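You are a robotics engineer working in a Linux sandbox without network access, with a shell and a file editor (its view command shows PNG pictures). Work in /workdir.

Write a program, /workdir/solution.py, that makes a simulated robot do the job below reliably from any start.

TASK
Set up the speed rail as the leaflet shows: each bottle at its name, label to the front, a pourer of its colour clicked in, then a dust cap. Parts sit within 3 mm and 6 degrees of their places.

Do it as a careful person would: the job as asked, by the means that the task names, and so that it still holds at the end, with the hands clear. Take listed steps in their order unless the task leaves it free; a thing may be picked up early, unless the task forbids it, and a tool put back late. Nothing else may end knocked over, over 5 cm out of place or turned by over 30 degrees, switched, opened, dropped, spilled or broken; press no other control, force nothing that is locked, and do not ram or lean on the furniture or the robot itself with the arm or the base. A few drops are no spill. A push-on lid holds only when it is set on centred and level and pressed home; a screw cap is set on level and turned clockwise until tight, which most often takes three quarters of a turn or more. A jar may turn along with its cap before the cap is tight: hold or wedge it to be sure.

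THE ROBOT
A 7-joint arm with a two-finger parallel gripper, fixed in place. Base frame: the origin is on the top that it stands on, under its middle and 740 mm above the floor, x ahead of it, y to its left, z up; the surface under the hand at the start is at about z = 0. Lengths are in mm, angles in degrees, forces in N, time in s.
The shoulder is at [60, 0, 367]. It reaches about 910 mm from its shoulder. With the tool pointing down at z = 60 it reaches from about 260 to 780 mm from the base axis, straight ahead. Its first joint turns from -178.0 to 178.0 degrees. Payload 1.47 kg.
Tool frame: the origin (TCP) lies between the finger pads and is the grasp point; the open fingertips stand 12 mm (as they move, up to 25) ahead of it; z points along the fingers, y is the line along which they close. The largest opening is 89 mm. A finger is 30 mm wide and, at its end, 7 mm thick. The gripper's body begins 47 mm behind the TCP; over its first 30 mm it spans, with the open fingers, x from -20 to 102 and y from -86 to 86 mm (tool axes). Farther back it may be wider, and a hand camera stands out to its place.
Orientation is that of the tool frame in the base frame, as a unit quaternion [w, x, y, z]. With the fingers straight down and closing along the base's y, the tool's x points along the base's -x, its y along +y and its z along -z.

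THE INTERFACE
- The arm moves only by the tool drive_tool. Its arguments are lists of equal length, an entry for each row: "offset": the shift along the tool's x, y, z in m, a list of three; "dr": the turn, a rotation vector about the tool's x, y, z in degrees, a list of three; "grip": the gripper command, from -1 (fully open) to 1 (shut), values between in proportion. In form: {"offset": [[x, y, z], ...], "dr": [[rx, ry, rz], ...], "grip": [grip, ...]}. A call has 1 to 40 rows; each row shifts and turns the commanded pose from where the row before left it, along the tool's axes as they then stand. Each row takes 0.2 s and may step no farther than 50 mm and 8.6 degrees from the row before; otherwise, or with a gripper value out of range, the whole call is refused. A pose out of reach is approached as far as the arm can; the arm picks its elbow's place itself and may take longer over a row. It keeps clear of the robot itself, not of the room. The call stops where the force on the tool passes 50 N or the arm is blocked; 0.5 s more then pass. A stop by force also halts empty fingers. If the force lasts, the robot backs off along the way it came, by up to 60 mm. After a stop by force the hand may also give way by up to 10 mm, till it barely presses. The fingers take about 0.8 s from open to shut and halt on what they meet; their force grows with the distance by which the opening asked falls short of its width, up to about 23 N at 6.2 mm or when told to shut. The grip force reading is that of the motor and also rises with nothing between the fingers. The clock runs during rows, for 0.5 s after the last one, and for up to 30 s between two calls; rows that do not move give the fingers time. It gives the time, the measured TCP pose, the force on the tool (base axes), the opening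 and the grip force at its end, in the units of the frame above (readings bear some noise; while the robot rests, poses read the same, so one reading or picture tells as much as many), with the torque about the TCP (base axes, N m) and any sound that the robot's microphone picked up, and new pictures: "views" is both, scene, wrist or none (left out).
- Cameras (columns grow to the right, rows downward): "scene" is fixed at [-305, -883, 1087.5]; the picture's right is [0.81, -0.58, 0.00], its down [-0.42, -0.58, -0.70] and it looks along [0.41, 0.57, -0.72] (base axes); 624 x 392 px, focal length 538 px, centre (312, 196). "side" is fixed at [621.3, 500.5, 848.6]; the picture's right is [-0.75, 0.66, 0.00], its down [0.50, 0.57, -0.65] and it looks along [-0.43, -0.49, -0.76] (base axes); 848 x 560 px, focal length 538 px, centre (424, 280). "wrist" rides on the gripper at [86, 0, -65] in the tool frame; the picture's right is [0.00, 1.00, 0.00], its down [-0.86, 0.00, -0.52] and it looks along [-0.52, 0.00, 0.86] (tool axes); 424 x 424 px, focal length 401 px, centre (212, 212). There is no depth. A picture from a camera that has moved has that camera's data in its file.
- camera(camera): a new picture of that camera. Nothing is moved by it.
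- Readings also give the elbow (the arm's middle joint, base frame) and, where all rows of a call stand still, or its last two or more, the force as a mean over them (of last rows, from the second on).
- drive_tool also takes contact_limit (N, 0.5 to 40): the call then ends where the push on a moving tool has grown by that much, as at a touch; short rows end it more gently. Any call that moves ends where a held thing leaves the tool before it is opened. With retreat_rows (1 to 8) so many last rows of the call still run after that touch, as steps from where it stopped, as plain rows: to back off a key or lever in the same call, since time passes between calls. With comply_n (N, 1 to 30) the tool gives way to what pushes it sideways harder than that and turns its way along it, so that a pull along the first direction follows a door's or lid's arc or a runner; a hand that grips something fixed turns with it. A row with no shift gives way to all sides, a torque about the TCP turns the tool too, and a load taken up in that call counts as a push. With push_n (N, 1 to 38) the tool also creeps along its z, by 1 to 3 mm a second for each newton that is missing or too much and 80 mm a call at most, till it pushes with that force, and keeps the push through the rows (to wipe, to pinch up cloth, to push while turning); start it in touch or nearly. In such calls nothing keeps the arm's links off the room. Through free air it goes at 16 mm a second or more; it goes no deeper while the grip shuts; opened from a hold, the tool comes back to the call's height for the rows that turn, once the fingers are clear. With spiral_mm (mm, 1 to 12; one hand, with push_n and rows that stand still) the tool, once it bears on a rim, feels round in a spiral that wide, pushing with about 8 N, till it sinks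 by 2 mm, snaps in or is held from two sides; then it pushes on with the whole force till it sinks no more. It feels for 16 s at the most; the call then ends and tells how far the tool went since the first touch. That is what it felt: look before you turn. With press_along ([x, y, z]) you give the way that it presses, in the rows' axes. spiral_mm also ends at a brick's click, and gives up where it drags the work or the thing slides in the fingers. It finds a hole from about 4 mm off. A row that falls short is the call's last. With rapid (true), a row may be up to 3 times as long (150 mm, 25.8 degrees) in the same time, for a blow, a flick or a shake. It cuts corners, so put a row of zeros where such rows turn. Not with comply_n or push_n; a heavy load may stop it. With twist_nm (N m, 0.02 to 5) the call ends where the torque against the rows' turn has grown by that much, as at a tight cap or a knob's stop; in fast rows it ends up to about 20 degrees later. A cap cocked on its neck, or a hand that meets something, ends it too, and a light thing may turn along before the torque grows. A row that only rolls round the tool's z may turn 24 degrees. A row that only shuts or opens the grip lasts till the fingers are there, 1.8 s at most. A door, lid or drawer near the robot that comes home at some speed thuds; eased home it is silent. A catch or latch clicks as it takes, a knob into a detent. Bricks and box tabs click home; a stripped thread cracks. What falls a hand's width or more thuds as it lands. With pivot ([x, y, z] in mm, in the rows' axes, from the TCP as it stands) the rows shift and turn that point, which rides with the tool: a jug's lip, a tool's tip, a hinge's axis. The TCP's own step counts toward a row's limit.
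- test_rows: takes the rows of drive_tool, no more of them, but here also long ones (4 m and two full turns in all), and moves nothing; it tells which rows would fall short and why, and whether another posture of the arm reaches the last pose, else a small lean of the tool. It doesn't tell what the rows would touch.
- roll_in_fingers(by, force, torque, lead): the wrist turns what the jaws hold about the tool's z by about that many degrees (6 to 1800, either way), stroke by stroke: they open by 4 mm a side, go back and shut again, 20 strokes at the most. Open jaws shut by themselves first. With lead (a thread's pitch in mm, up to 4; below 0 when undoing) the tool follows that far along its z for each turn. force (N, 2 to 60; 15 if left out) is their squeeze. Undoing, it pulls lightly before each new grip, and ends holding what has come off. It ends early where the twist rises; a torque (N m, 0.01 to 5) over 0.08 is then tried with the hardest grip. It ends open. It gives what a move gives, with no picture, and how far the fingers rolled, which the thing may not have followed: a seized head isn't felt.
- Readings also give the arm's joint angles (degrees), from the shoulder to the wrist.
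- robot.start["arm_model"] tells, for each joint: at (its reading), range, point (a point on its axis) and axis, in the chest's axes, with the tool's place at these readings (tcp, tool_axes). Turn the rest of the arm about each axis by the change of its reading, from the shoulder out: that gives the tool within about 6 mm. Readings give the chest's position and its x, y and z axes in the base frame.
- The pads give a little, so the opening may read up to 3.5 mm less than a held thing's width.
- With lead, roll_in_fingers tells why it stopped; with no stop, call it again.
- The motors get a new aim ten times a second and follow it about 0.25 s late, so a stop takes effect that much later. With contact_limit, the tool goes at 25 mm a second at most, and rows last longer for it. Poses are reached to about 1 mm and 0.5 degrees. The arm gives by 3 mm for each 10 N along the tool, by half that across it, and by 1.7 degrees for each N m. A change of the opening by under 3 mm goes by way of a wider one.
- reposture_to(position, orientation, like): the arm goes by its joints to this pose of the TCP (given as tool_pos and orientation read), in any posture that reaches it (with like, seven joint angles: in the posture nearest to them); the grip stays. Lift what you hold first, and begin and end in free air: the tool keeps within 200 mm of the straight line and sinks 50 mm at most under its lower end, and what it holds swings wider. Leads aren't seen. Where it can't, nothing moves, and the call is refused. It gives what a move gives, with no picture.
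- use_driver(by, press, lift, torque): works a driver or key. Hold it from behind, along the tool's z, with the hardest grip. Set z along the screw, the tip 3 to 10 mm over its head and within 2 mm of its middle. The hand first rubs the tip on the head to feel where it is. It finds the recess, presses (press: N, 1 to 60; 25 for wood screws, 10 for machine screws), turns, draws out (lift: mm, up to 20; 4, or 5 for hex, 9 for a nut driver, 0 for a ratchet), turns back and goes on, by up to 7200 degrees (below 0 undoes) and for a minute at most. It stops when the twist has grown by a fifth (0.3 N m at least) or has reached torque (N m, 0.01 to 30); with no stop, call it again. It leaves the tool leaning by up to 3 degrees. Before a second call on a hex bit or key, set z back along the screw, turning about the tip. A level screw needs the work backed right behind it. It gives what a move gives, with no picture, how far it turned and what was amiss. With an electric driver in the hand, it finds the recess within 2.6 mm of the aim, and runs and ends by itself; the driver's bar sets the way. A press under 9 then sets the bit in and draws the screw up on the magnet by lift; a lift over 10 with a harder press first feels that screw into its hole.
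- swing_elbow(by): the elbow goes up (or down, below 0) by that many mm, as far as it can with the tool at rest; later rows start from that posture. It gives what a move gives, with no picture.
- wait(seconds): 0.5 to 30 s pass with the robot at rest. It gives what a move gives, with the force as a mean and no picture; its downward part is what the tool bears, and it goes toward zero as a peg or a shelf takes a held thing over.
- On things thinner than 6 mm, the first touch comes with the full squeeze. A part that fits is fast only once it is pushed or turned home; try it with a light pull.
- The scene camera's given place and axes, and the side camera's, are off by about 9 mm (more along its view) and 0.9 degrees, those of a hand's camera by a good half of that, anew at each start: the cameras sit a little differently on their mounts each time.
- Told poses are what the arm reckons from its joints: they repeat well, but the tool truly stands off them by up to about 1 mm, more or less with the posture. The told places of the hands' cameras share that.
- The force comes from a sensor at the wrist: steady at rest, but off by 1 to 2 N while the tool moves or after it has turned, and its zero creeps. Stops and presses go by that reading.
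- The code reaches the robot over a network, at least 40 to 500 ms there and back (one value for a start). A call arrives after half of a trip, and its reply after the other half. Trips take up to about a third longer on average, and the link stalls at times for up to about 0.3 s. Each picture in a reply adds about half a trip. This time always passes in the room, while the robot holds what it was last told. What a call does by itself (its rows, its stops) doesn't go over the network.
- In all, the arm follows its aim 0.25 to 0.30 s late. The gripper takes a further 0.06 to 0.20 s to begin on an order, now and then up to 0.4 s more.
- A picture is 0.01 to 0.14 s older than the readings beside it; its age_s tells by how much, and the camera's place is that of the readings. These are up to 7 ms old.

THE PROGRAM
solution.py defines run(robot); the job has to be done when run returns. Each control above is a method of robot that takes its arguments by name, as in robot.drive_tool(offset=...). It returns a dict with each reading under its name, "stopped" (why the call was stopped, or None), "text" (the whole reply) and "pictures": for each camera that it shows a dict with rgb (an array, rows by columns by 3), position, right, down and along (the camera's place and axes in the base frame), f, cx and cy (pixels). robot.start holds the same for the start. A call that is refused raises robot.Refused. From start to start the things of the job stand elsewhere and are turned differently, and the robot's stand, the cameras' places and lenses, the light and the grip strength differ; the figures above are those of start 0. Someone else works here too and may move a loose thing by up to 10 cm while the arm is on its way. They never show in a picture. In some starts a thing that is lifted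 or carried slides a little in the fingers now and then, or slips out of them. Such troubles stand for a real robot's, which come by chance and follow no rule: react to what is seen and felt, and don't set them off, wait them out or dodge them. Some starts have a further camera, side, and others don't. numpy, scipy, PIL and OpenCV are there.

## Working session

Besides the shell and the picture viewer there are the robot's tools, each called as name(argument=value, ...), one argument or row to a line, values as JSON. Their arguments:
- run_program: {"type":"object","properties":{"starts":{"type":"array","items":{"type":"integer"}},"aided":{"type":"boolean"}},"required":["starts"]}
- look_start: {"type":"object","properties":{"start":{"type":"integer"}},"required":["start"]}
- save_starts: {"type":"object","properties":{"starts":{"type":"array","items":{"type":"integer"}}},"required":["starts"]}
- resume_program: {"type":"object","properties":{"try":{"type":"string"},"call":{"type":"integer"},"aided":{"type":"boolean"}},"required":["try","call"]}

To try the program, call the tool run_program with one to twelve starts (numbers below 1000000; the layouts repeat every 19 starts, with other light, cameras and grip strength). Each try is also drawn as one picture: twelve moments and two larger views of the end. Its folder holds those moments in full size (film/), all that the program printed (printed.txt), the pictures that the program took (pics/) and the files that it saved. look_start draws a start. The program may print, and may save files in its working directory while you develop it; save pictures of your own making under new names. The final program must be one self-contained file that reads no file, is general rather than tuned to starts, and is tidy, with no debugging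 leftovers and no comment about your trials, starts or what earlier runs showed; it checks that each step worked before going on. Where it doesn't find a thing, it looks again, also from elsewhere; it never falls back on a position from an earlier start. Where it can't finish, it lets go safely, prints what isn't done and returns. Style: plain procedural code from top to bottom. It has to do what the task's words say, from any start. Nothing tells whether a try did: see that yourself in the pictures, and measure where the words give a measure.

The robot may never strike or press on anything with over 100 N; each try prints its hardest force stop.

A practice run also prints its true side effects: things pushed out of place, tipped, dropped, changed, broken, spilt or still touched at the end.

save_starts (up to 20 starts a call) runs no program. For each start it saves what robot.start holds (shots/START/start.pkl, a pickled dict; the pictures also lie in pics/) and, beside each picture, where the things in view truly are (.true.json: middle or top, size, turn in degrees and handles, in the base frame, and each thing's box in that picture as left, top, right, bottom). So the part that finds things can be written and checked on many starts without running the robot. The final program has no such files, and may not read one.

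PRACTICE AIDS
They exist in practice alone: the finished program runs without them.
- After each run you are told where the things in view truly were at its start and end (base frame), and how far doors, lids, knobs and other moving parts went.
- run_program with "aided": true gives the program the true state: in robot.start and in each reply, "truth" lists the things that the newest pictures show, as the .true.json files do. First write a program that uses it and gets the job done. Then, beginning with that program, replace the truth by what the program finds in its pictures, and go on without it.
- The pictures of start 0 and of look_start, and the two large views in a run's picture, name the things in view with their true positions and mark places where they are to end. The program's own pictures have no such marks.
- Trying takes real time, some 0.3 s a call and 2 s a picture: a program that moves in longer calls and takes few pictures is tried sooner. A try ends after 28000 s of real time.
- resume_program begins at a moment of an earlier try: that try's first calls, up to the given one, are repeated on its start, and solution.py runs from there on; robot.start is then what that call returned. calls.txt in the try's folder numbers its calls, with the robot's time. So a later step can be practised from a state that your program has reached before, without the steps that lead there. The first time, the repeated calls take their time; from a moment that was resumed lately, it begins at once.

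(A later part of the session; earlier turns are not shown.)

```bash
cd /workdir; cat dev/p0_head.py dev/p1_vision.py
```

```text
"""Set up the speed rail: six bottles, then their pourers, then the dust caps.

Lengths are in mm, angles in degrees, places in the base frame. A part is a dict
with its kind, its colour, the middle of its underside (foot) and its axis. The
hand's attitude is a heading (the way its camera side faces) and a lean (of the
wrist toward that side), so the fingers always close along a level line.
"""
import cv2
import numpy as np
from scipy import ndimage
from scipy.optimize import least_squares
from scipy.spatial.distance import cdist
from scipy.spatial.transform import Rotation

# The leaflet's order, from left to right as seen from the front.
SYRUPS = ['cola', 'orange', 'berry', 'lime', 'tonic', 'lemon']
COLOURS = ['brown', 'orange', 'red', 'green', 'blue', 'yellow']
# Hue, its spread, and the least saturation of a pale and of a plain surface.
HUES = dict(brown=(23, 18, 0.09, 0.24), orange=(22, 12, 0.33, 0.5), red=(-4, 13, 0.24, 0.42),
            green=(115, 40, 0.15, 0.3), blue=(220, 25, 0.2, 0.38), yellow=(50, 12, 0.34, 0.52))

RAIL_SIZE = np.array([444.0, 84.0, 42.0])
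WELL_PITCH, WELL_RADIUS = 72.0, 27.5
TRAY_HEIGHT = 12.0
LABEL_HALF_ANGLE = 66.7
LEAFLET_SIZE = (425.0, 305.0)

# Each kind of part is a solid of revolution; heights count from its foot.
#   solid: (height, radius) along the opaque body    flanks: the same at both ends of straight sides
#   rims: its sharp circles                          sole: those that show only when it lies
#   core: (from, to, radius) of the coloured piece   balls: spheres that make up its bulk
#   least: the merit that a find needs               seat: the foot's height once it is in place
#   standing: (TCP height, width) of the grasp       lying: (pad height, width, depth under the axis)
#   holds: (pad height, width, turn of the hand) of the grasps that will do to shift it while it lies
SHAPES = {
    'bottle': dict(solid=[(0, 21.5), (4, 24.5), (100, 25), (112, 23.5)], length=156,
                   flanks=[(45, 25.3, 98, 25.8), (133, 12.3, 147, 12.3)],
                   rims=[(112, 23.5), (156, 13.5)], sole=[(0, 21.5)], core=(6, 112, 24),
                   balls=[(18, 27), (46, 27), (74, 27), (102, 27), (130, 15), (146, 15)],
                   least=0.3, seat=6.0, standing=(159, 26.5), lying=(70, 51, 21),
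                   holds=[(70, 51, 0), (48, 51, 0), (88, 51, 0)]),
    'pourer': dict(solid=[(0, 7.5), (19.7, 8), (19.8, 13.5), (30.3, 13.5), (32, 12), (32.1, 5.2), (66, 3)], length=66,
                   flanks=[(21, 13.55, 29, 13.55), (42, 4.6, 53, 3.9), (55, 3.8, 63, 3.3)],
                   rims=[(19.8, 13.6), (30.3, 13.6), (66, 2.1)], sole=[(0, 7.5)], core=(20, 31, 13.5),
                   balls=[(8, 9), (26, 15), (43, 6), (53, 5), (62, 5)],
                   least=0.36, seat=142.0, standing=(41, 27.5), lying=(25.5, 27.5, 10),
                   holds=[(25.5, 27.5, 0), (33, 66, 90), (54, 9, 0)]),
    'cap': dict(solid=[(0, 9.2), (39, 9.25), (41, 8)], length=41,
                flanks=[(2, 9.27, 36, 9.27)],
                rims=[(0, 9.15), (39.9, 8.95)], sole=[], core=(0, 41, 9.25),
                balls=[(8, 10), (21, 10), (34, 10)],
                least=0.4, seat=174.0, standing=(43, 18.5), lying=(25, 18.5, 7),
                holds=[(20, 18.5, 0), (20.5, 41, 90), (5, 18.5, 0), (36, 18.5, 0)]),
}

UP = np.array([0.0, 0.0, 1.0])
SHOULDER = np.array([60.0, 0.0, 367.0])
PLATE = np.array([5.0, 43.5, 50.0]), np.eye(3), np.array([135.0, 173.5, 50.0])
POLE = np.array([-95.0, 178.0, 600.0]), np.eye(3), np.array([30.0, 30.0, 500.0])
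CRUISE_HEIGHT = 360.0
OPEN, GAPE = 88.8, 16.0
EYE = np.array([86.0, 0.0, -65.0])
GAZE = np.array([-0.517, 0.0, 0.856])

# What is known so far of the robot and of the room.
hand = {}
room = {}


# ---------------------------------------------------------------- geometry

def unit(v):
    return v / np.maximum(np.linalg.norm(v, axis=-1, keepdims=True), 1e-9)


def wrap(angle):
    return (angle + 180) % 360 - 180


def ramp(x, low, high):
    return np.clip((x - low) / (high - low), 0, 1)


def toward(angle):
    a = np.radians(angle)
    return np.stack([np.cos(a), np.sin(a), np.zeros_like(a)], -1)


def bearing(v):
    return np.degrees(np.arctan2(v[..., 1], v[..., 0]))


def span(v):
    """Length of v as seen from above."""
    return np.hypot(v[..., 0], v[..., 1])


def azimuth(p):
    return bearing(p - SHOULDER)


def at_height(p, z):
    return p * np.array([1.0, 1.0, 0.0]) + np.multiply.outer(z, UP)


def polar(angle, radius, z):
    return at_height(SHOULDER + np.expand_dims(radius, -1) * toward(angle), z)


def turn(vector):
    return Rotation.from_rotvec(vector, degrees=True).as_matrix()


def angle_about(axis, start, end):
    return np.degrees(np.arctan2((np.cross(start, end) * axis).sum(-1), (start * end).sum(-1)))


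def attitude(heading, lean):
    angles = np.stack(np.broadcast_arrays(heading, lean), -1)
    return Rotation.from_euler('ZY', angles, degrees=True).as_matrix() * [1, -1, -1]


def heading_of(rotation):
    return bearing(rotation[..., 1]) + 90


def lean_for(upward):
    """The lean at which this direction in the tool's axes points up."""
    return np.degrees(np.arctan2(-upward[0], -upward[2]))


def box_distance(points, box):
    centre, axes, half = box
    beyond = np.abs((points - centre) @ axes) - half
    return np.linalg.norm(np.maximum(beyond, 0), axis=-1) + np.minimum(beyond.max(-1), 0)


def middle(part):
    low, high, _ = SHAPES[part['kind']]['core']
    return part['foot'] + part['axis'] * (low + high) / 2


def tilt(part):
    return np.degrees(np.arccos(np.clip(part['axis'][2], -1, 1)))


def balls_of(part):
    heights, radii = np.array(SHAPES[part['kind']]['balls'], float).T
    return np.column_stack([part['foot'] + heights[:, None] * part['axis'], radii])


def into_tool(part, place, rotation):
    return dict(part, foot=(part['foot'] - place) @ rotation, axis=part['axis'] @ rotation)


def out_of_tool(part, place, rotation):
    return dict(part, foot=place + rotation @ part['foot'], axis=rotation @ part['axis'])


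def wells(rail):
    """Middles of the six wells' mouths for a rail at (x, y, yaw)."""
    return at_height(rail, RAIL_SIZE[2]) + toward(rail[2]) * WELL_PITCH * (np.arange(6)[:, None] - 2.5)


def finger_reach(opening):
    """How far the fingertips stand ahead of the TCP."""
    return 25.3 - 13.3 * (opening / OPEN) ** 3


# ---------------------------------------------------------------- pictures

def make_view(picture, position, rotation, opening, distance):
    """A hand-camera picture with its told pose and a mask of what the fingers leave free."""
    axes = Rotation.from_matrix(np.array([picture['right'], picture['down'], picture['along']]).T).as_matrix()
    view = dict(rgb=np.asarray(picture['rgb'], np.float32), axes=axes, f=picture['f'],
                place=position + axes @ [0, -40.0, -100.1], tool=(position, rotation), scale=picture['f'] / distance,
                centre=np.array([picture['cx'], picture['cy']]) - 0.5)
    view['free'] = np.ones(view['rgb'].shape[:2], np.float32)
    tip = finger_reach(opening)
    for side in (-1, 1):
        for inner, outer, back, front in ((-1, 9, -38, 1), (3, 18, -45, -15), (-1, 60, -60, -36)):
            box = np.array([[x, side * (opening / 2 + y), tip + z]
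                            for x in (-16, 16) for y in (inner, outer) for z in (back, front)])
            corners = project(view, position + box @ rotation.T)
            cv2.fillConvexPoly(view['free'], cv2.convexHull(corners.astype(np.int32)), 0)
    return view


def camera_pose(view, mount=None):
    mount = room['mount'] if mount is None else mount
    return view['place'] + view['axes'] @ mount[:3], view['axes'] @ turn(mount[3:])


def project(view, points, mount=None):
    eye, axes = camera_pose(view, mount)
    local = (points - eye) @ axes
    return view['centre'] + view['f'] * local[..., :2] / np.maximum(local[..., 2:], 1)


def sample(image, pixels):
    where = [pixels[..., 1], pixels[..., 0]]
    if image.ndim == 2:
        return ndimage.map_coordinates(image, where, order=1)
    return np.stack([ndimage.map_coordinates(image[..., k], where, order=1, mode='nearest') for k in range(3)], -1)


def table_white(views):
    pixels = np.concatenate([view['rgb'][::4, ::4].reshape(-1, 3) for view in views])
    light = pixels.sum(1)
    low, high = np.percentile(light, [50, 90])
    return np.median(pixels[(light >= low) & (light <= high)], 0)


def colour_map(view, kind, colour, upright):
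    """How well each pixel fits such a part, from 0 to 1. Upright bottles mirror the table and look pale."""
    key = kind, colour, bool(upright and kind == 'bottle')
    if key not in view:
        rgb = cv2.GaussianBlur(view['rgb'], (0, 0), 1.0) / room['white']
        hue, sat, val = cv2.split(cv2.cvtColor(rgb.astype(np.float32), cv2.COLOR_RGB2HSV))
        ground = ndimage.grey_closing(val, int(3.6 * SHAPES[kind]['core'][2] * view['scale']))
        darker = ramp(val / (ground + 0.01), 0.85, 0.68)
        if colour == 'black':
            fit = darker * ramp(val, 0.6, 0.45) * ramp(sat * val, 0.11, 0.07)
        else:
            centre, width, pale, strong = HUES[colour]
            least = pale if key[2] else strong
            fit = ramp(np.abs(wrap(hue - centre)), 1.2 * width, 0.8 * width) * ramp(sat, 0.75 * least, 1.2 * least)
        if colour == 'brown':
            fit *= (0.4 + 0.6 * darker) * ramp(val, 0.75, 0.58) * ramp(sat * val, 0.42, 0.32)
        if colour == 'orange':
            fit *= ramp(sat * val, 0.18, 0.26)
        view[key] = ndimage.grey_closing(fit, int(22 * view['scale'])) if kind == 'bottle' else fit
    return view[key]


def edge_profiles(view, points, tangents, reach):
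    """Pixels and normals of outline points, with the edge strength at half-pixel steps across them."""
    pixels = project(view, points)
    along = unit(project(view, points + 0.2 * tangents) - pixels)
    normals = along[:, ::-1] * [1, -1]
    steps = np.arange(-2 * reach, 2 * reach + 1) / 2
    lines = pixels[:, None] + steps[:, None] * normals[:, None]
    rgb = sum(sample(view['rgb'], lines + k * along[:, None]) for k in (-1, 0, 1)) / 3
    slope = ndimage.gaussian_filter1d(np.sqrt(rgb / room['white'] + 0.02), 1.4, axis=1, order=1, mode='nearest')
    return pixels, normals, 100 * np.linalg.norm(slope, axis=2) * sample(view['free'], lines)


def nearest_edges(strength, expected, width):
    """For each profile, the offset of the best edge near the expected one, and a weight for it."""
    steps = (np.arange(1, strength.shape[1] - 1) - strength.shape[1] // 2) / 2
    left, mid, right = strength[:, :-2], strength[:, 1:-1], strength[:, 2:]
    miss = (steps - np.reshape(expected, (-1, 1))) / width
    worth = mid * (mid > left) * (mid >= right) * (left * right > 0) * np.exp(-miss ** 2 / 2) * (np.abs(miss) < 2)
    best = np.arange(len(mid)), worth.argmax(1)
    bend = np.minimum(left[best] - 2 * mid[best] + right[best], -1e-6)
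    offsets = steps[best[1]] + np.clip((left[best] - right[best]) / bend / 4, -0.25, 0.25)
    return offsets, ramp(mid[best], 0.5, 2.0) * (worth[best] > 0)


# ---------------------------------------------------------------- the rail, the camera's mount, the leaflet

def find_rail(views):
    """The rail's (x, y, yaw) from its row of six round wells, or None."""
    cell = 2.0
    xs, ys = np.arange(-100, 700, cell), np.arange(-600, 600, cell)
    plane = np.stack(np.meshgrid(xs, ys, RAIL_SIZE[2:], indexing='ij'), -1)[:, :, 0]
    total, count = 0, 0.5
    for view in views:
        pixels = project(view, plane)
        grey = sample(np.log(view['rgb'].mean(2) / room['white'].mean() + 0.1), pixels)
        free = ndimage.minimum_filter(sample(view['free'], pixels), 7)
        slope = np.stack([ndimage.gaussian_filter(grey, 1.2, order=o) * free for o in ((1, 0), (0, 1))], -1)
        for ray in toward(np.arange(0, 360, 15.0))[:, :2]:
            shift = np.round(-ray * WELL_RADIUS / cell).astype(int)
            total = total + np.roll(np.clip(slope @ ray / 0.04, -0.3, 1), shift, (0, 1)) / 24
        count = count + free
    roundness = total / count
    peaks = np.argwhere((roundness == ndimage.maximum_filter(roundness, 15)) & (roundness > 0.25))
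    best, rail = 0.3, None
    for peak in peaks:
        yaws = np.arange(0, 360, 0.5)
        for first in range(3):
            row = peak + toward(yaws)[:, None, :2] * (np.arange(6)[:, None] - first) * WELL_PITCH / cell
            scores = sample(roundness, row[..., ::-1])
            scores = (scores.mean(1) + scores.min(1)) / 2
            k = scores.argmax()
            if scores[k] > best:
                best, rail = scores[k], np.append(row[k].mean(0) * cell + [xs[0], ys[0]], yaws[k])
    if rail is not None and abs(wrap(rail[2] + 90 - azimuth(at_height(rail, 0)))) > 90:
        rail[2] -= 180
    return rail


def calibrate(views, open_views):
    """Fit the rail and the camera's mount together, to the wells' rims and the open fingers' edges."""
    rays = np.tile(toward(np.arange(0, 360, 7.5)), (6, 1))
    still = dict(open_views[0], rgb=np.median([view['rgb'] for view in open_views], 0))
    still['free'] = np.ones_like(still['free'])
    position, rotation = still['tool']
    marks = np.array([[(15, side * (47.5 + k), 10.7), (3 * k, side * 43.35, 9)]
                      for side in (-1, 1) for k in (-1, 0, 1)]).reshape(-1, 3) @ rotation.T + position
    mark_lines = np.tile(rotation.T[[1, 0]], (6, 1))

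    def rims(rail):
        return np.repeat(wells(rail), len(rays) // 6, 0) + WELL_RADIUS * rays

    def misfit(x):
        return np.concatenate([x[:3] / 8, x[3:6] / 0.8] + [
            ((project(view, marks if view is still else rims(x[6:]), x[:6]) - found) * normals).sum(1) * weights
            for view, found, normals, weights in seen])

    for width in (12, 8, 5, 3, 2, 2):
        seen = []
        for view in views + [still]:
            points, lines = (marks, mark_lines) if view is still else (rims(room['rail']), np.cross(UP, rays))
            search = max(width, 6) if view is still else width
            pixels, normals, strength = edge_profiles(view, points, lines, search + 2)
            offsets, weights = nearest_edges(strength, 0, search)
            if view is still:
                weights = weights * (width < 8) / 2
            elif width < 4:
                weights = weights * ((unit(camera_pose(view)[0] - points) * rays).sum(1) > -0.1) / 2
            seen.append((view, pixels + offsets[:, None] * normals, normals, weights))
        fit = least_squares(misfit, np.append(room['mount'], room['rail']), loss='soft_l1', f_scale=width / 8)
        room['mount'], room['rail'] = fit.x[:6], fit.x[6:]
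    errors = np.abs(fit.fun[fit.fun != 0])
    return len(errors) > 200 and np.median(errors) < 0.2


def raised_spots(views):
    """Places above the table of the small marks that two neighbouring views both show."""
    sift, seen, spots = cv2.SIFT_create(800, contrastThreshold=0.02), [], [np.zeros((0, 3))]
    for view in views:
        grey = np.clip((view['rgb'] / room['white']).mean(2) * 200, 0, 255).astype(np.uint8)
        marks, looks = sift.detectAndCompute(grey, view['free'].astype(np.uint8))
        if marks:
            eye, axes = camera_pose(view)
            rays = np.array([np.append(mark.pt - view['centre'], view['f']) for mark in marks]) @ axes.T
            seen.append((eye, unit(rays), unit(looks)))
    for (eye_a, rays_a, looks_a), (eye_b, rays_b, looks_b) in zip(seen, seen[1:]):
        planes = unit(np.cross(eye_b - eye_a, rays_a))
        alike = looks_a @ looks_b.T * (np.abs(planes @ rays_b.T) < 0.006)
        rays_b = rays_b[alike.argmax(1)]
        crossing = np.cross(rays_a, rays_b)
        depths = (np.cross(eye_b - eye_a, rays_b) * crossing).sum(1) / ((crossing ** 2).sum(1) + 1e-12)
        spots.append((eye_a + depths[:, None] * rays_a)[alike.max(1) > 0.75])
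    spots = np.concatenate(spots)
    return spots[(spots[:, 2] > 15) & (spots[:, 2] < 300) & (span(spots - SHOULDER) > 300)]


def find_leaflet(views):
    """The slanted board of the leaflet as a box (middle, axes, half sizes), or None."""
    spots, flat = raised_spots(views), []
    if len(spots) < 20:
        return None
    for a, b, c in spots[np.random.default_rng(0).integers(len(spots), size=(1500, 3))]:
        normal = unit(np.cross(b - a, c - a))
        near = spots[np.abs((spots - a) @ normal) < 3]
        if 0.3 < abs(normal[2]) < 0.7 and len(near) > len(flat):
            flat = near
    if len(flat) < 20:
        return None
    flat = flat[np.argsort(np.sort(cdist(flat, flat), 1)[:, 4])[:int(0.92 * len(flat))]]
    normal = np.linalg.svd(flat - flat.mean(0))[2][2]
    normal = normal * np.sign(normal[2])
    across = unit(np.cross(UP, normal))
    upward = np.cross(normal, across)
    places = (flat - flat.mean(0)) @ across
    centre = flat.mean(0) + across * (places.min() + places.max()) / 2
    centre += upward * (LEAFLET_SIZE[1] / 2 - centre[2] / upward[2])
    half_width = max(LEAFLET_SIZE[0] - 20 - np.ptp(places) / 2, LEAFLET_SIZE[0] / 2)
    return centre, np.array([across, upward, normal]).T, np.array([half_width + 10, LEAFLET_SIZE[1] / 2, 4])


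# ---------------------------------------------------------------- finding and measuring parts

def colour_scores(kind, colour, middles, axes, views):
    """For each guess, how much more of the colour lies inside the core's outline than around it."""
    low, high, radius = SHAPES[kind]['core']
    half = (high - low) / 2
    arc = np.radians([20, 65, 115, 160, 200, 245, 295, 340])
    sideways = np.append(np.cos(arc), [1, 1, 1, -1, -1, -1])[:, None]
    endways = np.append(np.sin(arc), np.zeros(6))[:, None]
    lengthways = np.append(np.sign(np.sin(arc)), [-0.6, 0, 0.6] * 2)[:, None]
    total, count = 0, 0.15
    for view in views:
        sight = unit(camera_pose(view)[0] - middles)
        side = unit(np.cross(axes, sight))
        end = np.cross(axes, side) * np.sign((axes * sight).sum(1, keepdims=True))
        fit, means, shares = colour_map(view, kind, colour, np.all(axes[:, 2] > 0.85)), [], []
        for margins in ((-0.6, -0.22), (0.3,)):
            points = np.concatenate([
                middles[:, None] + axes[:, None] * lengthways * max(half + m * radius, 0)
                + (side[:, None] * sideways + end[:, None] * endways) * radius * (1 + m) for m in margins], 1)
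            pixels = project(view, points)
            free = sample(view['free'], pixels)
            means.append((sample(fit, pixels) * free).sum(1) / (free.sum(1) + 1e-6))
            shares.append(free.mean(1))
        crossing = middles + sight * np.maximum(90 - middles[:, 2:], 0) / np.maximum(sight[:, 2:], 0.1)
        weight = ramp(np.minimum(*shares), 0.4, 0.9) * (box_distance(crossing, PLATE) > 5)
        total, count = total + weight * (means[0] - means[1]), count + weight
    return total / count


def search(kind, colour, views, around=SHOULDER, radius=800.0):
    """Likely parts of that kind and colour within the radius, standing or lying; the best first."""
    low, high, girth = SHAPES[kind]['core']
    steps = np.arange(-radius, radius + 1, girth / 3)
    grid = np.stack(np.meshgrid(steps, steps, [0.0], indexing='ij'), -1).reshape(-1, 3)
    grid = grid[span(grid) <= radius] + at_height(around, 0)
    grid = grid[box_distance(grid + 50 * UP, PLATE) > -15]
    guesses = []
    floors = [3.0] if kind == 'bottle' else [1.0, TRAY_HEIGHT]
    stances = [((low + high) / 2, [UP]), (girth, toward(np.arange(0, 180, 10.0)))]
    for height, axes in [(floor + height, axes) for floor in floors for height, axes in stances]:
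        middles = grid + height * UP
        total, count = 0, 0.15
        for view in views:
            size = girth * view['scale']
            fit = colour_map(view, kind, colour, axes[0][2]) * view['free']
            blob = ndimage.uniform_filter(fit, int(size)) - 0.8 * ndimage.uniform_filter(fit, int(6 * size))
            pixels = project(view, middles)
            total, count = total + sample(blob, pixels), count + sample(view['free'], pixels)
        likely = np.argsort(-total / count)[:1200]
        middles = middles[likely[(total / count)[likely] > 0.15]]
        for axis in axes:
            scores = colour_scores(kind, colour, middles, np.tile(axis, (len(middles), 1)), views)
            guesses += [(score, place, axis) for score, place in zip(scores, middles) if score > 0.25]
    found = []
    for score, place, axis in sorted(guesses, key=lambda guess: -guess[0]):
        if all(span(place - middle(part)) > 2.2 * girth or axis[2] != part['axis'][2] for part in found):
            found.append(dict(kind=kind, colour=colour, foot=place - axis * (low + high) / 2, axis=axis, score=score))
            if len(found) == (30 if kind == 'cap' else 6):
                break
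    return found


def outline(part, eye):
    """Points on the part's edges that the eye can see, with their tangents."""
    shape, axis = SHAPES[part['kind']], part['axis']
    heights, radii = np.array(shape['solid']).T
    eye_height = (eye - part['foot']) @ axis
    near = unit(eye - part['foot'] - eye_height * axis)
    frame = np.array([near, np.cross(axis, near), axis])
    eye = frame @ (eye - part['foot'])
    points, tangents = [], []
    for height, radius in shape['rims'] + (shape['sole'] if tilt(part) > 30 else []):
        rays = toward(np.linspace(0, 360, int(2.4 * radius), endpoint=False))
        points.append(radius * rays + height * UP)
        tangents.append(np.cross(UP, rays))
    for low, low_radius, high, high_radius in shape['flanks']:
        z, r = np.linspace([low, low_radius], [high, high_radius], 3 + int((high - low) / 6)).T
        taper = (r[-1] - r[0]) / (high - low)
        cosine = (r + taper * (eye[2] - z)) / max(eye[0], 1e-6)
        grazed = np.abs(cosine) < 0.9
        for side in (-1, 1):
            rays = toward(side * np.degrees(np.arccos(cosine[grazed])))
            points.append(r[grazed, None] * rays + z[grazed, None] * UP)
            tangents.append(UP + taper * rays)
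    points, tangents = np.concatenate(points), np.concatenate(tangents)
    way = points[:, None] + unit(eye - points)[:, None] * np.geomspace(1, 60, 16)[:, None]
    seen = (span(way) > np.interp(way[..., 2], heights, radii, left=0, right=0) - 0.15).all(1)
    return part['foot'] + points[seen] @ frame, tangents[seen] @ frame


def freedoms(shifts, turns, frame=np.eye(3)):
    """The ways in which a part may be off, each as large as is likely, along and about a frame's axes."""
    return np.diag(np.append(shifts, turns).astype(float)) @ np.kron(np.eye(2), frame.T)


def refine(part, views, ways, slack=5.0):
    """The part moved so that its outline lies on the pictures' edges; 'support' is the share that does."""
    centre, amounts = middle(part), np.zeros(len(ways))
    for width in (None, None, 2.0, 1.5, 1.0, 1.0):
        change = amounts @ ways
        spin = turn(change[3:])
        moved = dict(part, foot=centre + change[:3] + spin @ (part['foot'] - centre), axis=spin @ part['axis'])
        rows, gaps, trust, support = [np.zeros((0, len(ways)))], [[]], [[]], []
        for view in views:
            eye = camera_pose(view)[0]
            points, tangents = outline(moved, eye)
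            free = sample(view['free'], project(view, points)) > 0.9
            if free.sum() < max(10, 0.2 * len(free)):
                continue
            points, tangents = points[free], tangents[free]
            reach = 0 if width else int(slack * view['f'] / np.linalg.norm(eye - centre)) + 1
            pixels, normals, strength = edge_profiles(view, points, tangents, reach + 4)
            shifts = np.mgrid[-reach:reach + 1, -reach:reach + 1].reshape(2, -1).T
            shifts = shifts[span(shifts) <= reach]
            columns = np.round(2 * (shifts @ normals.T + reach + 4)).astype(int)
            votes = np.sqrt(np.minimum(strength, 5))[np.arange(len(points)), columns].mean(1)
            shift = shifts[np.argmax(votes * (1 - 0.15 * span(shifts) / max(reach, 1)))]
            offsets, weights = nearest_edges(strength, normals @ shift, width or 1.5)
            motions = ways[:, None, :3] + np.cross(np.radians(ways[:, None, 3:]), points - middle(moved))
            rows.append(((project(view, points + 0.01 * motions) - pixels) * normals).sum(2).T * 100)
            gaps.append(offsets)
            trust.append(weights)
            support.append(np.mean(weights * (np.abs(offsets) < 0.6 + 200 / np.linalg.norm(eye - centre))))
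        rows, gaps, trust = np.concatenate(rows), np.concatenate(gaps), np.concatenate(trust)
        weights = trust
        for _ in range(4):
            step = np.linalg.solve(rows.T * weights @ rows + np.eye(len(ways)), rows.T * weights @ gaps - amounts)
            weights = trust / (1 + (gaps - rows @ step) ** 2)
        amounts = amounts + step
    moved['support'] = np.mean(support) if support else 0.0
    moved['score'] = colour_scores(part['kind'], part['colour'], middle(moved)[None], moved['axis'][None], views)[0]
    return moved


def settle(part, views, slack=5.0):
    """Refine a part that stands or lies at rest."""
    if tilt(part) < 30:
        return refine(part, views, freedoms([6, 6, 1.5], [0, 0, 0]), slack)
    for _ in range(2):
        part = refine(part, views, freedoms([6, 6, 0.7], [0, 1.2, 8], turn(UP * bearing(part['axis']))), slack)
    return part


def merit(part):
    return part['score'] * part['support']


def find(kind, colour, views, around=SHOULDER, radius=800.0):
    """The parts of that kind and colour which the views show within the radius; the surest first."""
    parts = []
    for guess in search(kind, colour, views, around, radius):
        axes = [guess['axis']] if tilt(guess) < 30 else [
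            unit(way * guess['axis'] + rise * UP) for way in (1, -1) for rise in ((0, 0.36) if kind == 'pourer' else (0,))]
        near = sorted(views, key=lambda view: np.linalg.norm(project(view, middle(guess)) - view['centre']))[:3]
        half = np.linalg.norm(middle(guess) - guess['foot'])
        parts += [settle(dict(guess, foot=middle(guess) - half * axis, axis=axis), near, 15 if kind == 'bottle' else 5)
                  for axis in axes]
    found = []
    for part in sorted(parts, key=merit, reverse=True):
        if merit(part) < SHAPES[kind]['least'] or any(span(middle(part) - middle(other)) < 18 for other in found):
            continue
        rivals = [colour_scores(kind, rival, middle(part)[None], part['axis'][None], views)[0]
                  for rival in COLOURS if rival != colour]
        if kind == 'cap' or part['score'] > max(rivals):
            found.append(part)
    return found


def label_bearing(bottle, views):
    """The way that a standing bottle's label faces, and whether an edge of it was seen to make that exact."""
    angles = np.arange(0, 360, 0.5)
    evidence, edges = np.zeros(len(angles)), []
    for view in views:
        off = wrap(angles - bearing(camera_pose(view)[0] - bottle['foot']))
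        heights = np.array([82, 85, 88, 91, 93, 100, 102.0])[:, None, None]
        pixels = project(view, bottle['foot'] + 26.1 * toward(angles) + heights * UP)
        paleness = (sample(view['rgb'], pixels) / room['white']).min(2)
        band, bare = np.sort(paleness[:5], 0)[2:].mean(0), paleness[5:].mean(0)
        paper = ramp((band - bare) / (band + 0.05), 0.1, 0.35)
        seen = (np.abs(off) < 56) * sample(view['free'], pixels).min(0)
        evidence += seen * (paper - 0.5)
        slope = ndimage.gaussian_filter1d(paleness[:5].mean(0), 3, order=1, mode='wrap')
        edges.append((off, slope * seen * (np.abs(off) < 46)))
    votes = ndimage.uniform_filter1d(evidence, int(4 * LABEL_HALF_ANGLE), mode='wrap')
    rough = angles[ndimage.gaussian_filter1d(votes, 3, mode='wrap').argmax()]
    errors, weights = [], []
    for off, slope in edges:
        for side in (-1, 1):
            miss = wrap(angles - rough - side * LABEL_HALF_ANGLE)
            k = np.argmax(-side * slope * (np.abs(miss) < 8))
            if -side * slope[k] > 0.008 and abs(miss[k]) < 7 and abs(off[k]) < 44:
                errors.append(miss[k])
                weights.append(np.cos(np.radians(off[k])) ** 4)
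    return (rough + np.average(errors, weights=weights), True) if errors else (rough, False)


def bore_darkness(cap, way, views):
    """How bright one end of a lying cap is against its side; None if no view shows that end."""
    end, ratios = middle(cap) + way * 20.5 * cap['axis'], []
    for view in views:
        sight = unit(camera_pose(view)[0] - end)
        if way * sight @ cap['axis'] > 0.33:
            side = unit(np.cross(sight, cap['axis']))
            back = unit(sight - cap['axis'] * (sight @ cap['axis']))
            spread = np.linspace(-1, 1, 7)[:, None]
            face, flank = end + 3.5 * spread * side, middle(cap) + 9 * back + 12 * spread * cap['axis']
            ratios.append(sample(view['rgb'], project(view, face)).mean() / sample(view['rgb'], project(view, flank)).mean())
    return min(ratios, default=None)


def looks_black(cap, view):
    """Whether the view shows nothing but black where the cap would hide the steel spout."""
    side = unit(np.cross(cap['axis'], camera_pose(view)[0] - cap['foot']))
    pixels = project(view, np.array([cap['foot'] + z * cap['axis'] + y * side
                                     for z in range(6, 32, 2) for y in range(-4, 5)]))
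    light = (sample(view['rgb'], pixels) / room['white']).max(1)
    return sample(view['free'], pixels).mean() > 0.8 and np.median(light) < 0.45 and np.ptp(light) < 0.25
```

```bash
cd /workdir; cat dev/p2_motion.py; cat dev/hooks.py dev/build.sh dev/off.py dev/chk.py dev/shots.py
```

```text
# ---------------------------------------------------------------- where the arm can go

def posture(places, rotations):
    """For tool poses, with the elbow up: joint angles, elbow, wrist, and the room left (below 0: none; 1: ample)."""
    upper_arm, forearm, crook_length, hand_length = 297.7, 351.2, 76.0, 247.0
    pointing = rotations[:, :, 2]
    heel = places - hand_length * pointing - SHOULDER
    along = toward(bearing(heel))
    for _ in range(6):
        hinge = unit(np.cross(along, pointing))
        crook = np.cross(pointing, hinge)
        wrist = heel - crook_length * crook
        stretch, out = np.linalg.norm(wrist, axis=1), toward(bearing(wrist))
        spread = (upper_arm ** 2 + stretch ** 2 - forearm ** 2) / (2 * upper_arm * stretch)
        rise = np.arctan2(span(wrist), wrist[:, 2]) - np.arccos(np.clip(spread, -1, 1))
        elbow = upper_arm * (np.sin(rise)[:, None] * out + np.cos(rise)[:, None] * UP)
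        slope = np.arctan2(((wrist - elbow) * out).sum(1), (wrist - elbow)[:, 2]) + np.radians(12.75)
        along = np.sin(slope)[:, None] * out + np.cos(slope)[:, None] * UP
    shoulder = np.degrees(rise) - 10.16
    joints = np.column_stack([
        bearing(wrist), shoulder, 0 * rise, np.degrees(slope) - shoulder, angle_about(along, np.cross(UP, out), hinge),
        angle_about(hinge, along, pointing), angle_about(pointing, crook, rotations[:, :, 0])])
    slack = np.min([(stretch - 140) / 40, (645 - stretch) / 40, (joints[:, 5] - 8) / 25, (150 - joints[:, 5]) / 25,
                    (168 - np.abs(joints[:, 6])) / 25, (115 - np.abs(joints[:, 4])) / 35,
                    ((wrist * toward(bearing(heel))).sum(1) - 60) / 60,
                    (span(places + rotations @ EYE - SHOULDER) - 125) / 40, (span(places - SHOULDER) - 110) / 30], 0)
    return joints, elbow + SHOULDER, wrist + SHOULDER, slack


def hand_balls(opening):
    """Spheres (x, y, z, radius) in the tool's axes: those of the fingertips, and those of the rest of the hand."""
    tip, half = finger_reach(opening), opening / 2
    tips, rest = [], [(86, 0, -68, 24), (68, 0, -92, 14), (48, 0, -115, 14), (-46, 0, -105, 30),
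                      (0, 0, -105, 44), (0, 0, -150, 48), (0, 0, -200, 55), (0, 0, -250, 65)]
    for side in (-1, 1):
        tips += [(x, side * (half + 3.5), tip - z, 4) for x in (-12, -4, 4, 12) for z in (3, 12)]
        tips += [(x, side * (half + 8), tip - z, 8) for x in (-9, 9) for z in (24, 36)]
        rest += [(0, side * (half + 15), tip - 52, 16), (0, side * (0.6 * half + 40), -60, 20), (0, side * 22, -72, 26)]
    return np.array(tips, float), np.array(rest, float)


def clearance(places, rotations, opening, skip=(), load=None, floor=None):
    """For tool poses, the least gap between the hand, forearm or load and the things in the room."""
    tips, rest = hand_balls(opening)
    balls = np.concatenate([tips, rest] + ([balls_of(load)] if load else []))
    _, elbow, wrist, _ = posture(places, rotations)
    forearm = wrist[:, None] + (elbow - wrist)[:, None] * np.array([0, 0.2, 0.4])[:, None]
    centres = np.concatenate([places[:, None] + balls[:, :3] @ rotations.transpose(0, 2, 1), forearm], 1)
    radii = np.append(balls[:, 3], [75, 70, 70])
    gaps = room_distance(centres, skip) - radii
    heights = centres[..., 2] - radii
    return np.minimum(gaps.min(1), heights[:, len(tips):].min(1) if floor is None else heights.min(1) - floor)


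def room_distance(points, skip=()):
    """How far points are from the robot's plate, the rail, the leaflet, the unseen space behind it and the parts."""
    boxes = [PLATE, POLE]
    if room['leaflet']:
        centre, axes, _ = room['leaflet']
        behind = turn(UP * bearing(axes[:, 1]))
        boxes += [room['leaflet'], (centre + 230 * behind[:, 0], behind, np.array([100, 420, 900]))]
    if room['rail'] is not None:
        boxes.append((at_height(room['rail'], RAIL_SIZE[2] / 2), turn(UP * room['rail'][2]), RAIL_SIZE / 2))
    gaps = [box_distance(points, box) for box in boxes]
    for part in room['loose'] + list(room['seated'].values()):
        if not any(part is other for other in skip):
            balls = balls_of(part)
            gaps.append((cdist(points.reshape(-1, 3), balls[:, :3]) - balls[:, 3]).min(1).reshape(points.shape[:-1]))
    return np.min(gaps, 0)


def pose_costs(places, rotations, opening, skip=(), lifts=(0, 25, 55), margin=0.0):
    """How awkward each tool pose is, with the way straight down to it; infinite where it can't be taken."""
    slack = np.min([posture(places + lift * UP, rotations)[3] for lift in lifts], 0)
    gap = np.min([clearance(places + lift * UP, rotations, opening, skip) for lift in lifts], 0) - margin
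    return np.where((slack > 0) & (gap > 0), 3 * ramp(slack, 1, 0) ** 2 + 4 * ramp(gap, 12, 0) ** 2, np.inf)


# ---------------------------------------------------------------- moving

def note(reply):
    """Take over the readings of a reply; the aim follows them where the arm did not arrive."""
    w, x, y, z = reply['orientation']
    place, rotation = np.array(reply['tool_pos'], float), Rotation.from_quat([x, y, z, w]).as_matrix()
    hand.update(pose=(place, rotation), joints=np.array(reply['joint angles']), width=reply['grip_width'])
    hand['heard'] += str(reply.get('heard') or '')
    if reply['stopped'] or 'aim' not in hand or not is_at(*hand['aim'], 2.5):
        hand['aim'] = hand['pose']
    if hand['load'] and (hand['width'] < 5 or 'left the tool' in (reply['stopped'] or '')):
        kind, hand['load'], room['stale'] = hand['load']['kind'], None, True
        raise RuntimeError(f'the {kind} slipped out of the fingers')
    return reply


def is_at(place, rotation, tolerance):
    turned = Rotation.from_matrix(hand['pose'][1].T @ rotation).magnitude()
    return np.linalg.norm(hand['pose'][0] - place) < tolerance and np.degrees(turned) < tolerance / 2


def drive(robot, poses, step=45.0, **options):
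    """Go through the poses along straight lines; tells whether the robot got through without a stop."""
    (place, rotation), rows = hand['aim'], []
    for goal, goal_rotation in poses:
        spin = Rotation.from_matrix(rotation.T @ goal_rotation).as_rotvec(degrees=True)
        count = int(max(np.linalg.norm(goal - place) / step, np.linalg.norm(spin) / 8.4)) + 1
        shift = (goal - place) / count
        for _ in range(count):
            offset = shift @ rotation / 1000
            place, rotation = place + shift, rotation @ turn(spin / count)
            rows.append((offset.tolist(), (spin / count).tolist(), (place, rotation)))
    for first in range(0, len(rows), 40):
        offsets, spins, aims = zip(*rows[first:first + 40])
        hand['aim'] = aims[-1]
        if note(robot.drive_tool(offset=list(offsets), dr=list(spins), grip=[hand['grip']] * len(aims), **options))['stopped']:
            return False
        if not is_at(*aims[-1], 12):
            return False
    return True


def shift_by(robot, shift, **options):
    return drive(robot, [(hand['aim'][0] + shift, hand['aim'][1])], **options)


def set_opening(robot, opening):
    grip = float(np.clip(1 - 2 * opening / OPEN, -1, 1))
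    if grip != hand['grip']:
        hand['grip'] = grip
        shift_by(robot, 0)


def route(place, rotation):
    """Poses that lead round the robot's column to the goal, raised over things and kept within reach."""
    ends = []
    for p, r, roll in (hand['aim'] + (hand['joints'][6],), (place, rotation, posture(place[None], rotation[None])[0][0, 6])):
        ends.append([azimuth(p), span(p - SHOULDER), p[2], wrap(heading_of(r) - azimuth(p) + roll) - roll, lean_for(r[2])])
    change = np.subtract(ends[1], ends[0])
    length = np.linalg.norm([np.radians(change[0]) * max(ends[0][1], ends[1][1]), change[1], change[2]])
    count = int(max(length / (26 if hand['load'] else 40), np.hypot(change[0] + change[3], change[4]) / 8)) + 2
    angle, radius, height, roll, lean = np.linspace(ends[0], ends[1], count).T
    rotations = attitude(angle + roll, lean)
    floor = max([70] + [160 for part in room['loose'] if part['kind'] == 'bottle'])
    for _ in range(30):
        places = polar(angle, radius, height)
        cramped = posture(places, rotations)[3] < 0
        low = clearance(places, rotations, hand['width'], load=hand['load'], floor=floor) < 12
        if not (cramped | low).any():
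            break
        radius += np.clip(420 - radius, -10, 10) * ndimage.maximum_filter1d(cramped | low & (height > 400), 3)
        height = np.minimum(height + 12 * ndimage.maximum_filter1d(low, 3), 540)
        height = np.minimum(np.maximum.accumulate(height), np.maximum.accumulate(height[::-1])[::-1])
    poses = list(zip(places, rotations))
    return poses[int(np.allclose(places[0], hand['aim'][0])):count - int(np.allclose(places[-1], place))] + [(place, rotation)]


def cross_over(robot, place, rotation):
    """Rise above everything and go by the joints to the plain posture over this pose; tells whether that worked."""
    place = at_height(place, max(place[2], CRUISE_HEIGHT))
    joints, _, _, slack = posture(place[None], rotation[None])
    if slack[0] < 0:
        return False
    if hand['aim'][0][2] < CRUISE_HEIGHT - 5:
        drive(robot, route(at_height(hand['aim'][0], CRUISE_HEIGHT), hand['aim'][1]))
    if hand['pose'][0][2] < CRUISE_HEIGHT - 30:
        return False
    try:
        reply = robot.reposture_to(position=place.tolist(), like=joints[0].tolist(),
                                   orientation=np.roll(Rotation.from_matrix(rotation).as_quat(), 1).tolist())
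    except robot.Refused:
        return False
    hand['aim'] = place, rotation
    return not note(reply)['stopped']


def straighten_arm(robot):
    """Take the plain posture in the middle of the arm's range."""
    angle = np.clip(azimuth(hand['pose'][0]), -80, 80)
    for radius, height in ((390, 440), (450, 520), (330, 560)):
        place, rotation = polar(angle, radius, height), attitude(angle, 15)
        drive(robot, route(place, rotation))
        if cross_over(robot, place, rotation) and not is_twisted():
            return


def is_twisted():
    place, rotation = hand['pose']
    return np.abs(hand['joints'] - posture(place[None], rotation[None])[0][0])[:3].max() > 35


def travel(robot, place, rotation):
    """Go to a pose in free air. The elbow drifts along straight rows, so the empty hand goes far by the joints."""
    if not hand['load'] and (span(place - hand['pose'][0]) > 160 or is_twisted()):
        if not cross_over(robot, place, rotation) and is_twisted():
            straighten_arm(robot)
    if not (is_at(place, rotation, 2) or drive(robot, route(place, rotation))):
        straighten_arm(robot)
        if not drive(robot, route(place, rotation)):
            raise RuntimeError('the arm did not get to its goal')


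def take_view(robot, distance):
    return make_view(robot.camera(camera='wrist')['pictures']['wrist'], *hand['pose'], hand['width'], distance)


def look_at(robot, target, distance, headings, lean=0.0):
    """A view of the target, as nearly as can be from that distance, at that lean and from one of those headings."""
    heading, extra_lean, extra = np.stack(np.meshgrid(
        headings[0] + np.arange(0, 360, 10.0), [0, 12, -15, -30], [0, 60, 140]), -1).reshape(-1, 3).T
    rotations = attitude(heading, lean + extra_lean)
    places = target - rotations @ EYE - rotations @ GAZE * (distance + extra)[:, None]
    costs = pose_costs(places, rotations, hand['width'], lifts=(0,), margin=15)
    costs += np.abs(wrap(heading[:, None] - headings)).min(1) / 25 + np.abs(extra_lean) / 20 + extra / 70
    best = costs.argmin()
    if np.isinf(costs[best]):
        raise RuntimeError('there is no place to look from')
    travel(robot, places[best], rotations[best])
    return take_view(robot, distance + extra[best])




# ==== dev hooks
import pickle, builtins, time, traceback
_D = dict(n=0, clock=0, calls=0, depth=0)
def _log(*a):
    with open('log.txt', 'a') as f: builtins.print('%5.0f c%d' % (_D['clock'], _D['calls']), *a, file=f)
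def print(*a): builtins.print(*a); _log('PRINT', *a)
def _fmt(x):
    if isinstance(x, dict) and 'foot' in x: return '%s %s %s t%.0f b%.0f s%.2f/%.2f' % (x['colour'], x['kind'], np.round(x['foot'], 1).tolist(), tilt(x), bearing(x['axis']), x.get('score', 0), x.get('support', 0))
    if isinstance(x, dict): return 'v%s' % x.get('n', '')
    if isinstance(x, np.ndarray): return 'h%.0f/l%.0f' % (wrap(heading_of(x)), lean_for(x[2])) if x.shape == (3, 3) else str(np.round(x, 1).tolist()) if x.size < 8 else '..'
    if isinstance(x, (list, tuple)): return '[' + ', '.join(map(_fmt, x)) + ']'
    if isinstance(x, (float, np.floating)): return '%.1f' % x
    return '' if hasattr(x, 'drive_tool') else str(x)
def _wrap(name, before=False):
    f = globals()[name]
    def g(*a, **k):
        if before: _log('>', name, _fmt(a))
        r = f(*a, **k)
        if not before: _log(name, _fmt(a), '->', _fmt(r))
        return r
    globals()[name] = g
for _n in ('locate', 'read_label', 'plan_transfer', 'plan_rearranging', 'is_seated', 'lower_to', 'let_go'): _wrap(_n)
for _n in ('fit_part', 'straighten_arm', 'set_down', 'survey'): _wrap(_n, True)
_refine = refine
def refine(part, views, ways, slack=5.0):
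    r = _refine(part, views, ways, slack)
    import sys
    who = sys._getframe(1).f_code.co_name
    if who != 'settle': _log('  refine', who, _fmt(views), _fmt(r), 'moved', _fmt(r['foot'] - part['foot']))
    return r
_list = list_parts
def list_parts(views):
    _list(views); _log('parts', _fmt(room['loose']))
_note = note
def note(reply):
    _D['clock'] = reply['clock']; _D['calls'] += 1
    off = np.linalg.norm(np.array(reply['tool_pos']) - hand['aim'][0]) if 'aim' in hand else 0
    if reply['stopped'] or reply.get('heard') or off > 2.5 or 'out of reach' in reply['text']:
        _log('  !', reply['tool_pos'], 'off %.1f' % off, [int(q) for q in reply['joint angles']], reply['contact_force'], 'w', reply['grip_width'], (reply['stopped'] or '')[:70], reply.get('heard') or '', 'REACH' * ('out of reach' in reply['text']))
    return _note(reply)
def take_view(robot, distance):
    r = robot.camera(camera='wrist'); _D['n'] += 1; _D['calls'] += 1
    import sys
    tag = sys._getframe(1).f_code.co_name
    pickle.dump(dict(pic=r['pictures']['wrist'], p=hand['pose'][0], R=hand['pose'][1], q=hand['joints'], w=hand['width'], truth=r.get('truth'), tag=tag, dist=distance, load=hand['load'], call=_D['calls'],
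                     room={k: v for k, v in room.items() if k != 'views'}), open('shot%03d.pkl' % _D['n'], 'wb'))
    return dict(make_view(r['pictures']['wrist'], *hand['pose'], hand['width'], distance), n=_D['n'])
_cross = cross_over
def cross_over(robot, place, rotation):
    q = hand['joints']; r = _cross(robot, place, rotation)
    if not r or is_twisted(): _log('  CROSS', r, _fmt([q, place, rotation, hand['joints']]))
    return r
#!/bin/bash
cd /workdir/dev; cat p[0-9]_*.py "$@" > ../solution.py; python -m py_compile ../solution.py; wc -l ../solution.py
import numpy as np, pickle, glob, cv2, sys, time, os
exec(''.join(open(f).read() for f in sorted(glob.glob('/workdir/dev/p[0-9]_*.py'))))
RUNS = sorted(glob.glob('/workdir/runs/00[89]_*/')); DROPS = sorted(glob.glob('/workdir/runs/010_*/'))
np.set_printoptions(suppress=True, linewidth=200, precision=2)
def load(d, pref=None):
    out = []
    for f in sorted(glob.glob(d + 'shot*.pkl')):
        s = pickle.load(open(f, 'rb')); s['n'] = int(f[-7:-4])
        if pref is None or s['tag'].startswith(pref): out.append(s)
    return out
def mk(s): return dict(make_view(s['pic'], s['p'], s['R'], s['w'], s.get('dist') or dict(survey=590, again=590, look=230, pre=170, fallen=400, close=290).get(s['tag'].split()[0], 300)), s=s)
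def tr(s, name): return [x for x in s['truth'] if name in x['name']]
def setup(d): room.update(pickle.load(open('/workdir/tmp/R.pkl', 'rb'))[d])
def crop(v, parts, c, half=60, out=300):
    uv = project(v, c); sc = out / (2 * half)
    im = (255 * np.clip(v['rgb'] / room['white'] * 0.8, 0, 1) ** 0.7).astype(np.uint8)[..., ::-1]
    im = cv2.warpAffine(im, np.array([[sc, 0, out / 2 - sc * uv[0]], [0, sc, out / 2 - sc * uv[1]]]), (out, out), flags=cv2.INTER_CUBIC)
    for p, col in zip(parts, [(255, 0, 255), (0, 255, 0), (255, 255, 0)]):
        for q in project(v, outline(p, camera_pose(v)[0])[0]): cv2.circle(im, tuple(np.round(((q - uv) * sc + out / 2) * 16).astype(int)), 16, col, -1, cv2.LINE_AA, 4)
    return np.ascontiguousarray(im[::-1, ::-1])
def mont(ims, cols):
    ims = list(ims)
    while len(ims) % cols: ims.append(ims[0] * 0)
    cv2.imwrite('/workdir/tmp/m.png', np.vstack([np.hstack(ims[i:i + cols]) for i in range(0, len(ims), cols)]))
def name(kind, col): return 'cap' if kind == 'cap' else col + ' pourer' if kind == 'pourer' else SYRUPS[COLOURS.index(col)] + ' syrup'
H = dict(bottle=156, pourer=66, cap=41)
def tpart(t, kind, col): return dict(kind=kind, colour=col, foot=np.array(t['centre']) - UP * H[kind] / 2, axis=UP)
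from off import *
# end state from the truth stored with the shots, and things that moved without being handled
for d in sorted(glob.glob('/workdir/runs/%s*/' % sys.argv[1])):
    sh = load(d); L = open(d + 'log.txt').read().splitlines(); print(d[14:], L[-1][:110], '| turns', sum('plan_transfer' in l and ' bottle ' in l for l in L) - 6, 'spiral', sum('spiral' in l.lower() for l in L), 'straighten', sum('straighten' in l for l in L), 'cross', sum('CROSS' in l for l in L), 'reach', sum('REACH' in l or 'blocked' in l for l in L))
    last = {}
    for s in sh:
        for t in s['truth'] or []:
            c = np.array(t['centre']); n = t['name']
            if n in last and 'cap' not in n and span(c - last[n]) > 8 and span(c - s['p']) > 30 and abs(c[2] - last[n][2]) < 3: print('   MOVED', n, last[n], c, s['n'])
            last[n] = c
import sys, glob, pickle, numpy as np, cv2
# usage: shots.py rundir cols scale [numbers...]
d, cols, sc = sys.argv[1], int(sys.argv[2]), float(sys.argv[3])
d = sorted(glob.glob('runs/*/'))[-1] if d == 'last' else glob.glob('runs/%s*/' % d)[0]
fs = [d + 'shot%03d.pkl' % int(n) for n in sys.argv[4:]] or sorted(glob.glob(d + 'shot*.pkl'))
ims = []
for f in fs:
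    s = pickle.load(open(f, 'rb')); c = s['pic']; im = c['rgb'][..., ::-1]
    if im.shape[0] != 424:
        v = s['p'] - c['position']; z = v @ c['along']; u0 = int(c['cx'] + c['f'] * (v @ c['right']) / z); v0 = int(c['cy'] + c['f'] * (v @ c['down']) / z)
        im = cv2.resize(cv2.getRectSubPix(np.ascontiguousarray(im), (160, 160), (u0, v0)), (424, 424), interpolation=cv2.INTER_CUBIC)
    else:
        im = np.clip(im * (215 / np.percentile(im, 97)), 0, 255).astype(np.uint8)[::-1, ::-1]
    im = cv2.resize(np.ascontiguousarray(im), None, fx=sc, fy=sc, interpolation=cv2.INTER_CUBIC if sc > 1 else cv2.INTER_AREA)
    cv2.putText(im, f[-7:-4] + ' ' + s['tag'], (3, 14), 0, 0.5, (0, 255, 255), 1); ims.append(im)
while len(ims) % cols: ims.append(np.zeros_like(ims[0]))
cv2.imwrite('tmp/m.png', np.vstack([np.hstack(ims[r:r + cols]) for r in range(0, len(ims), cols)]))
```

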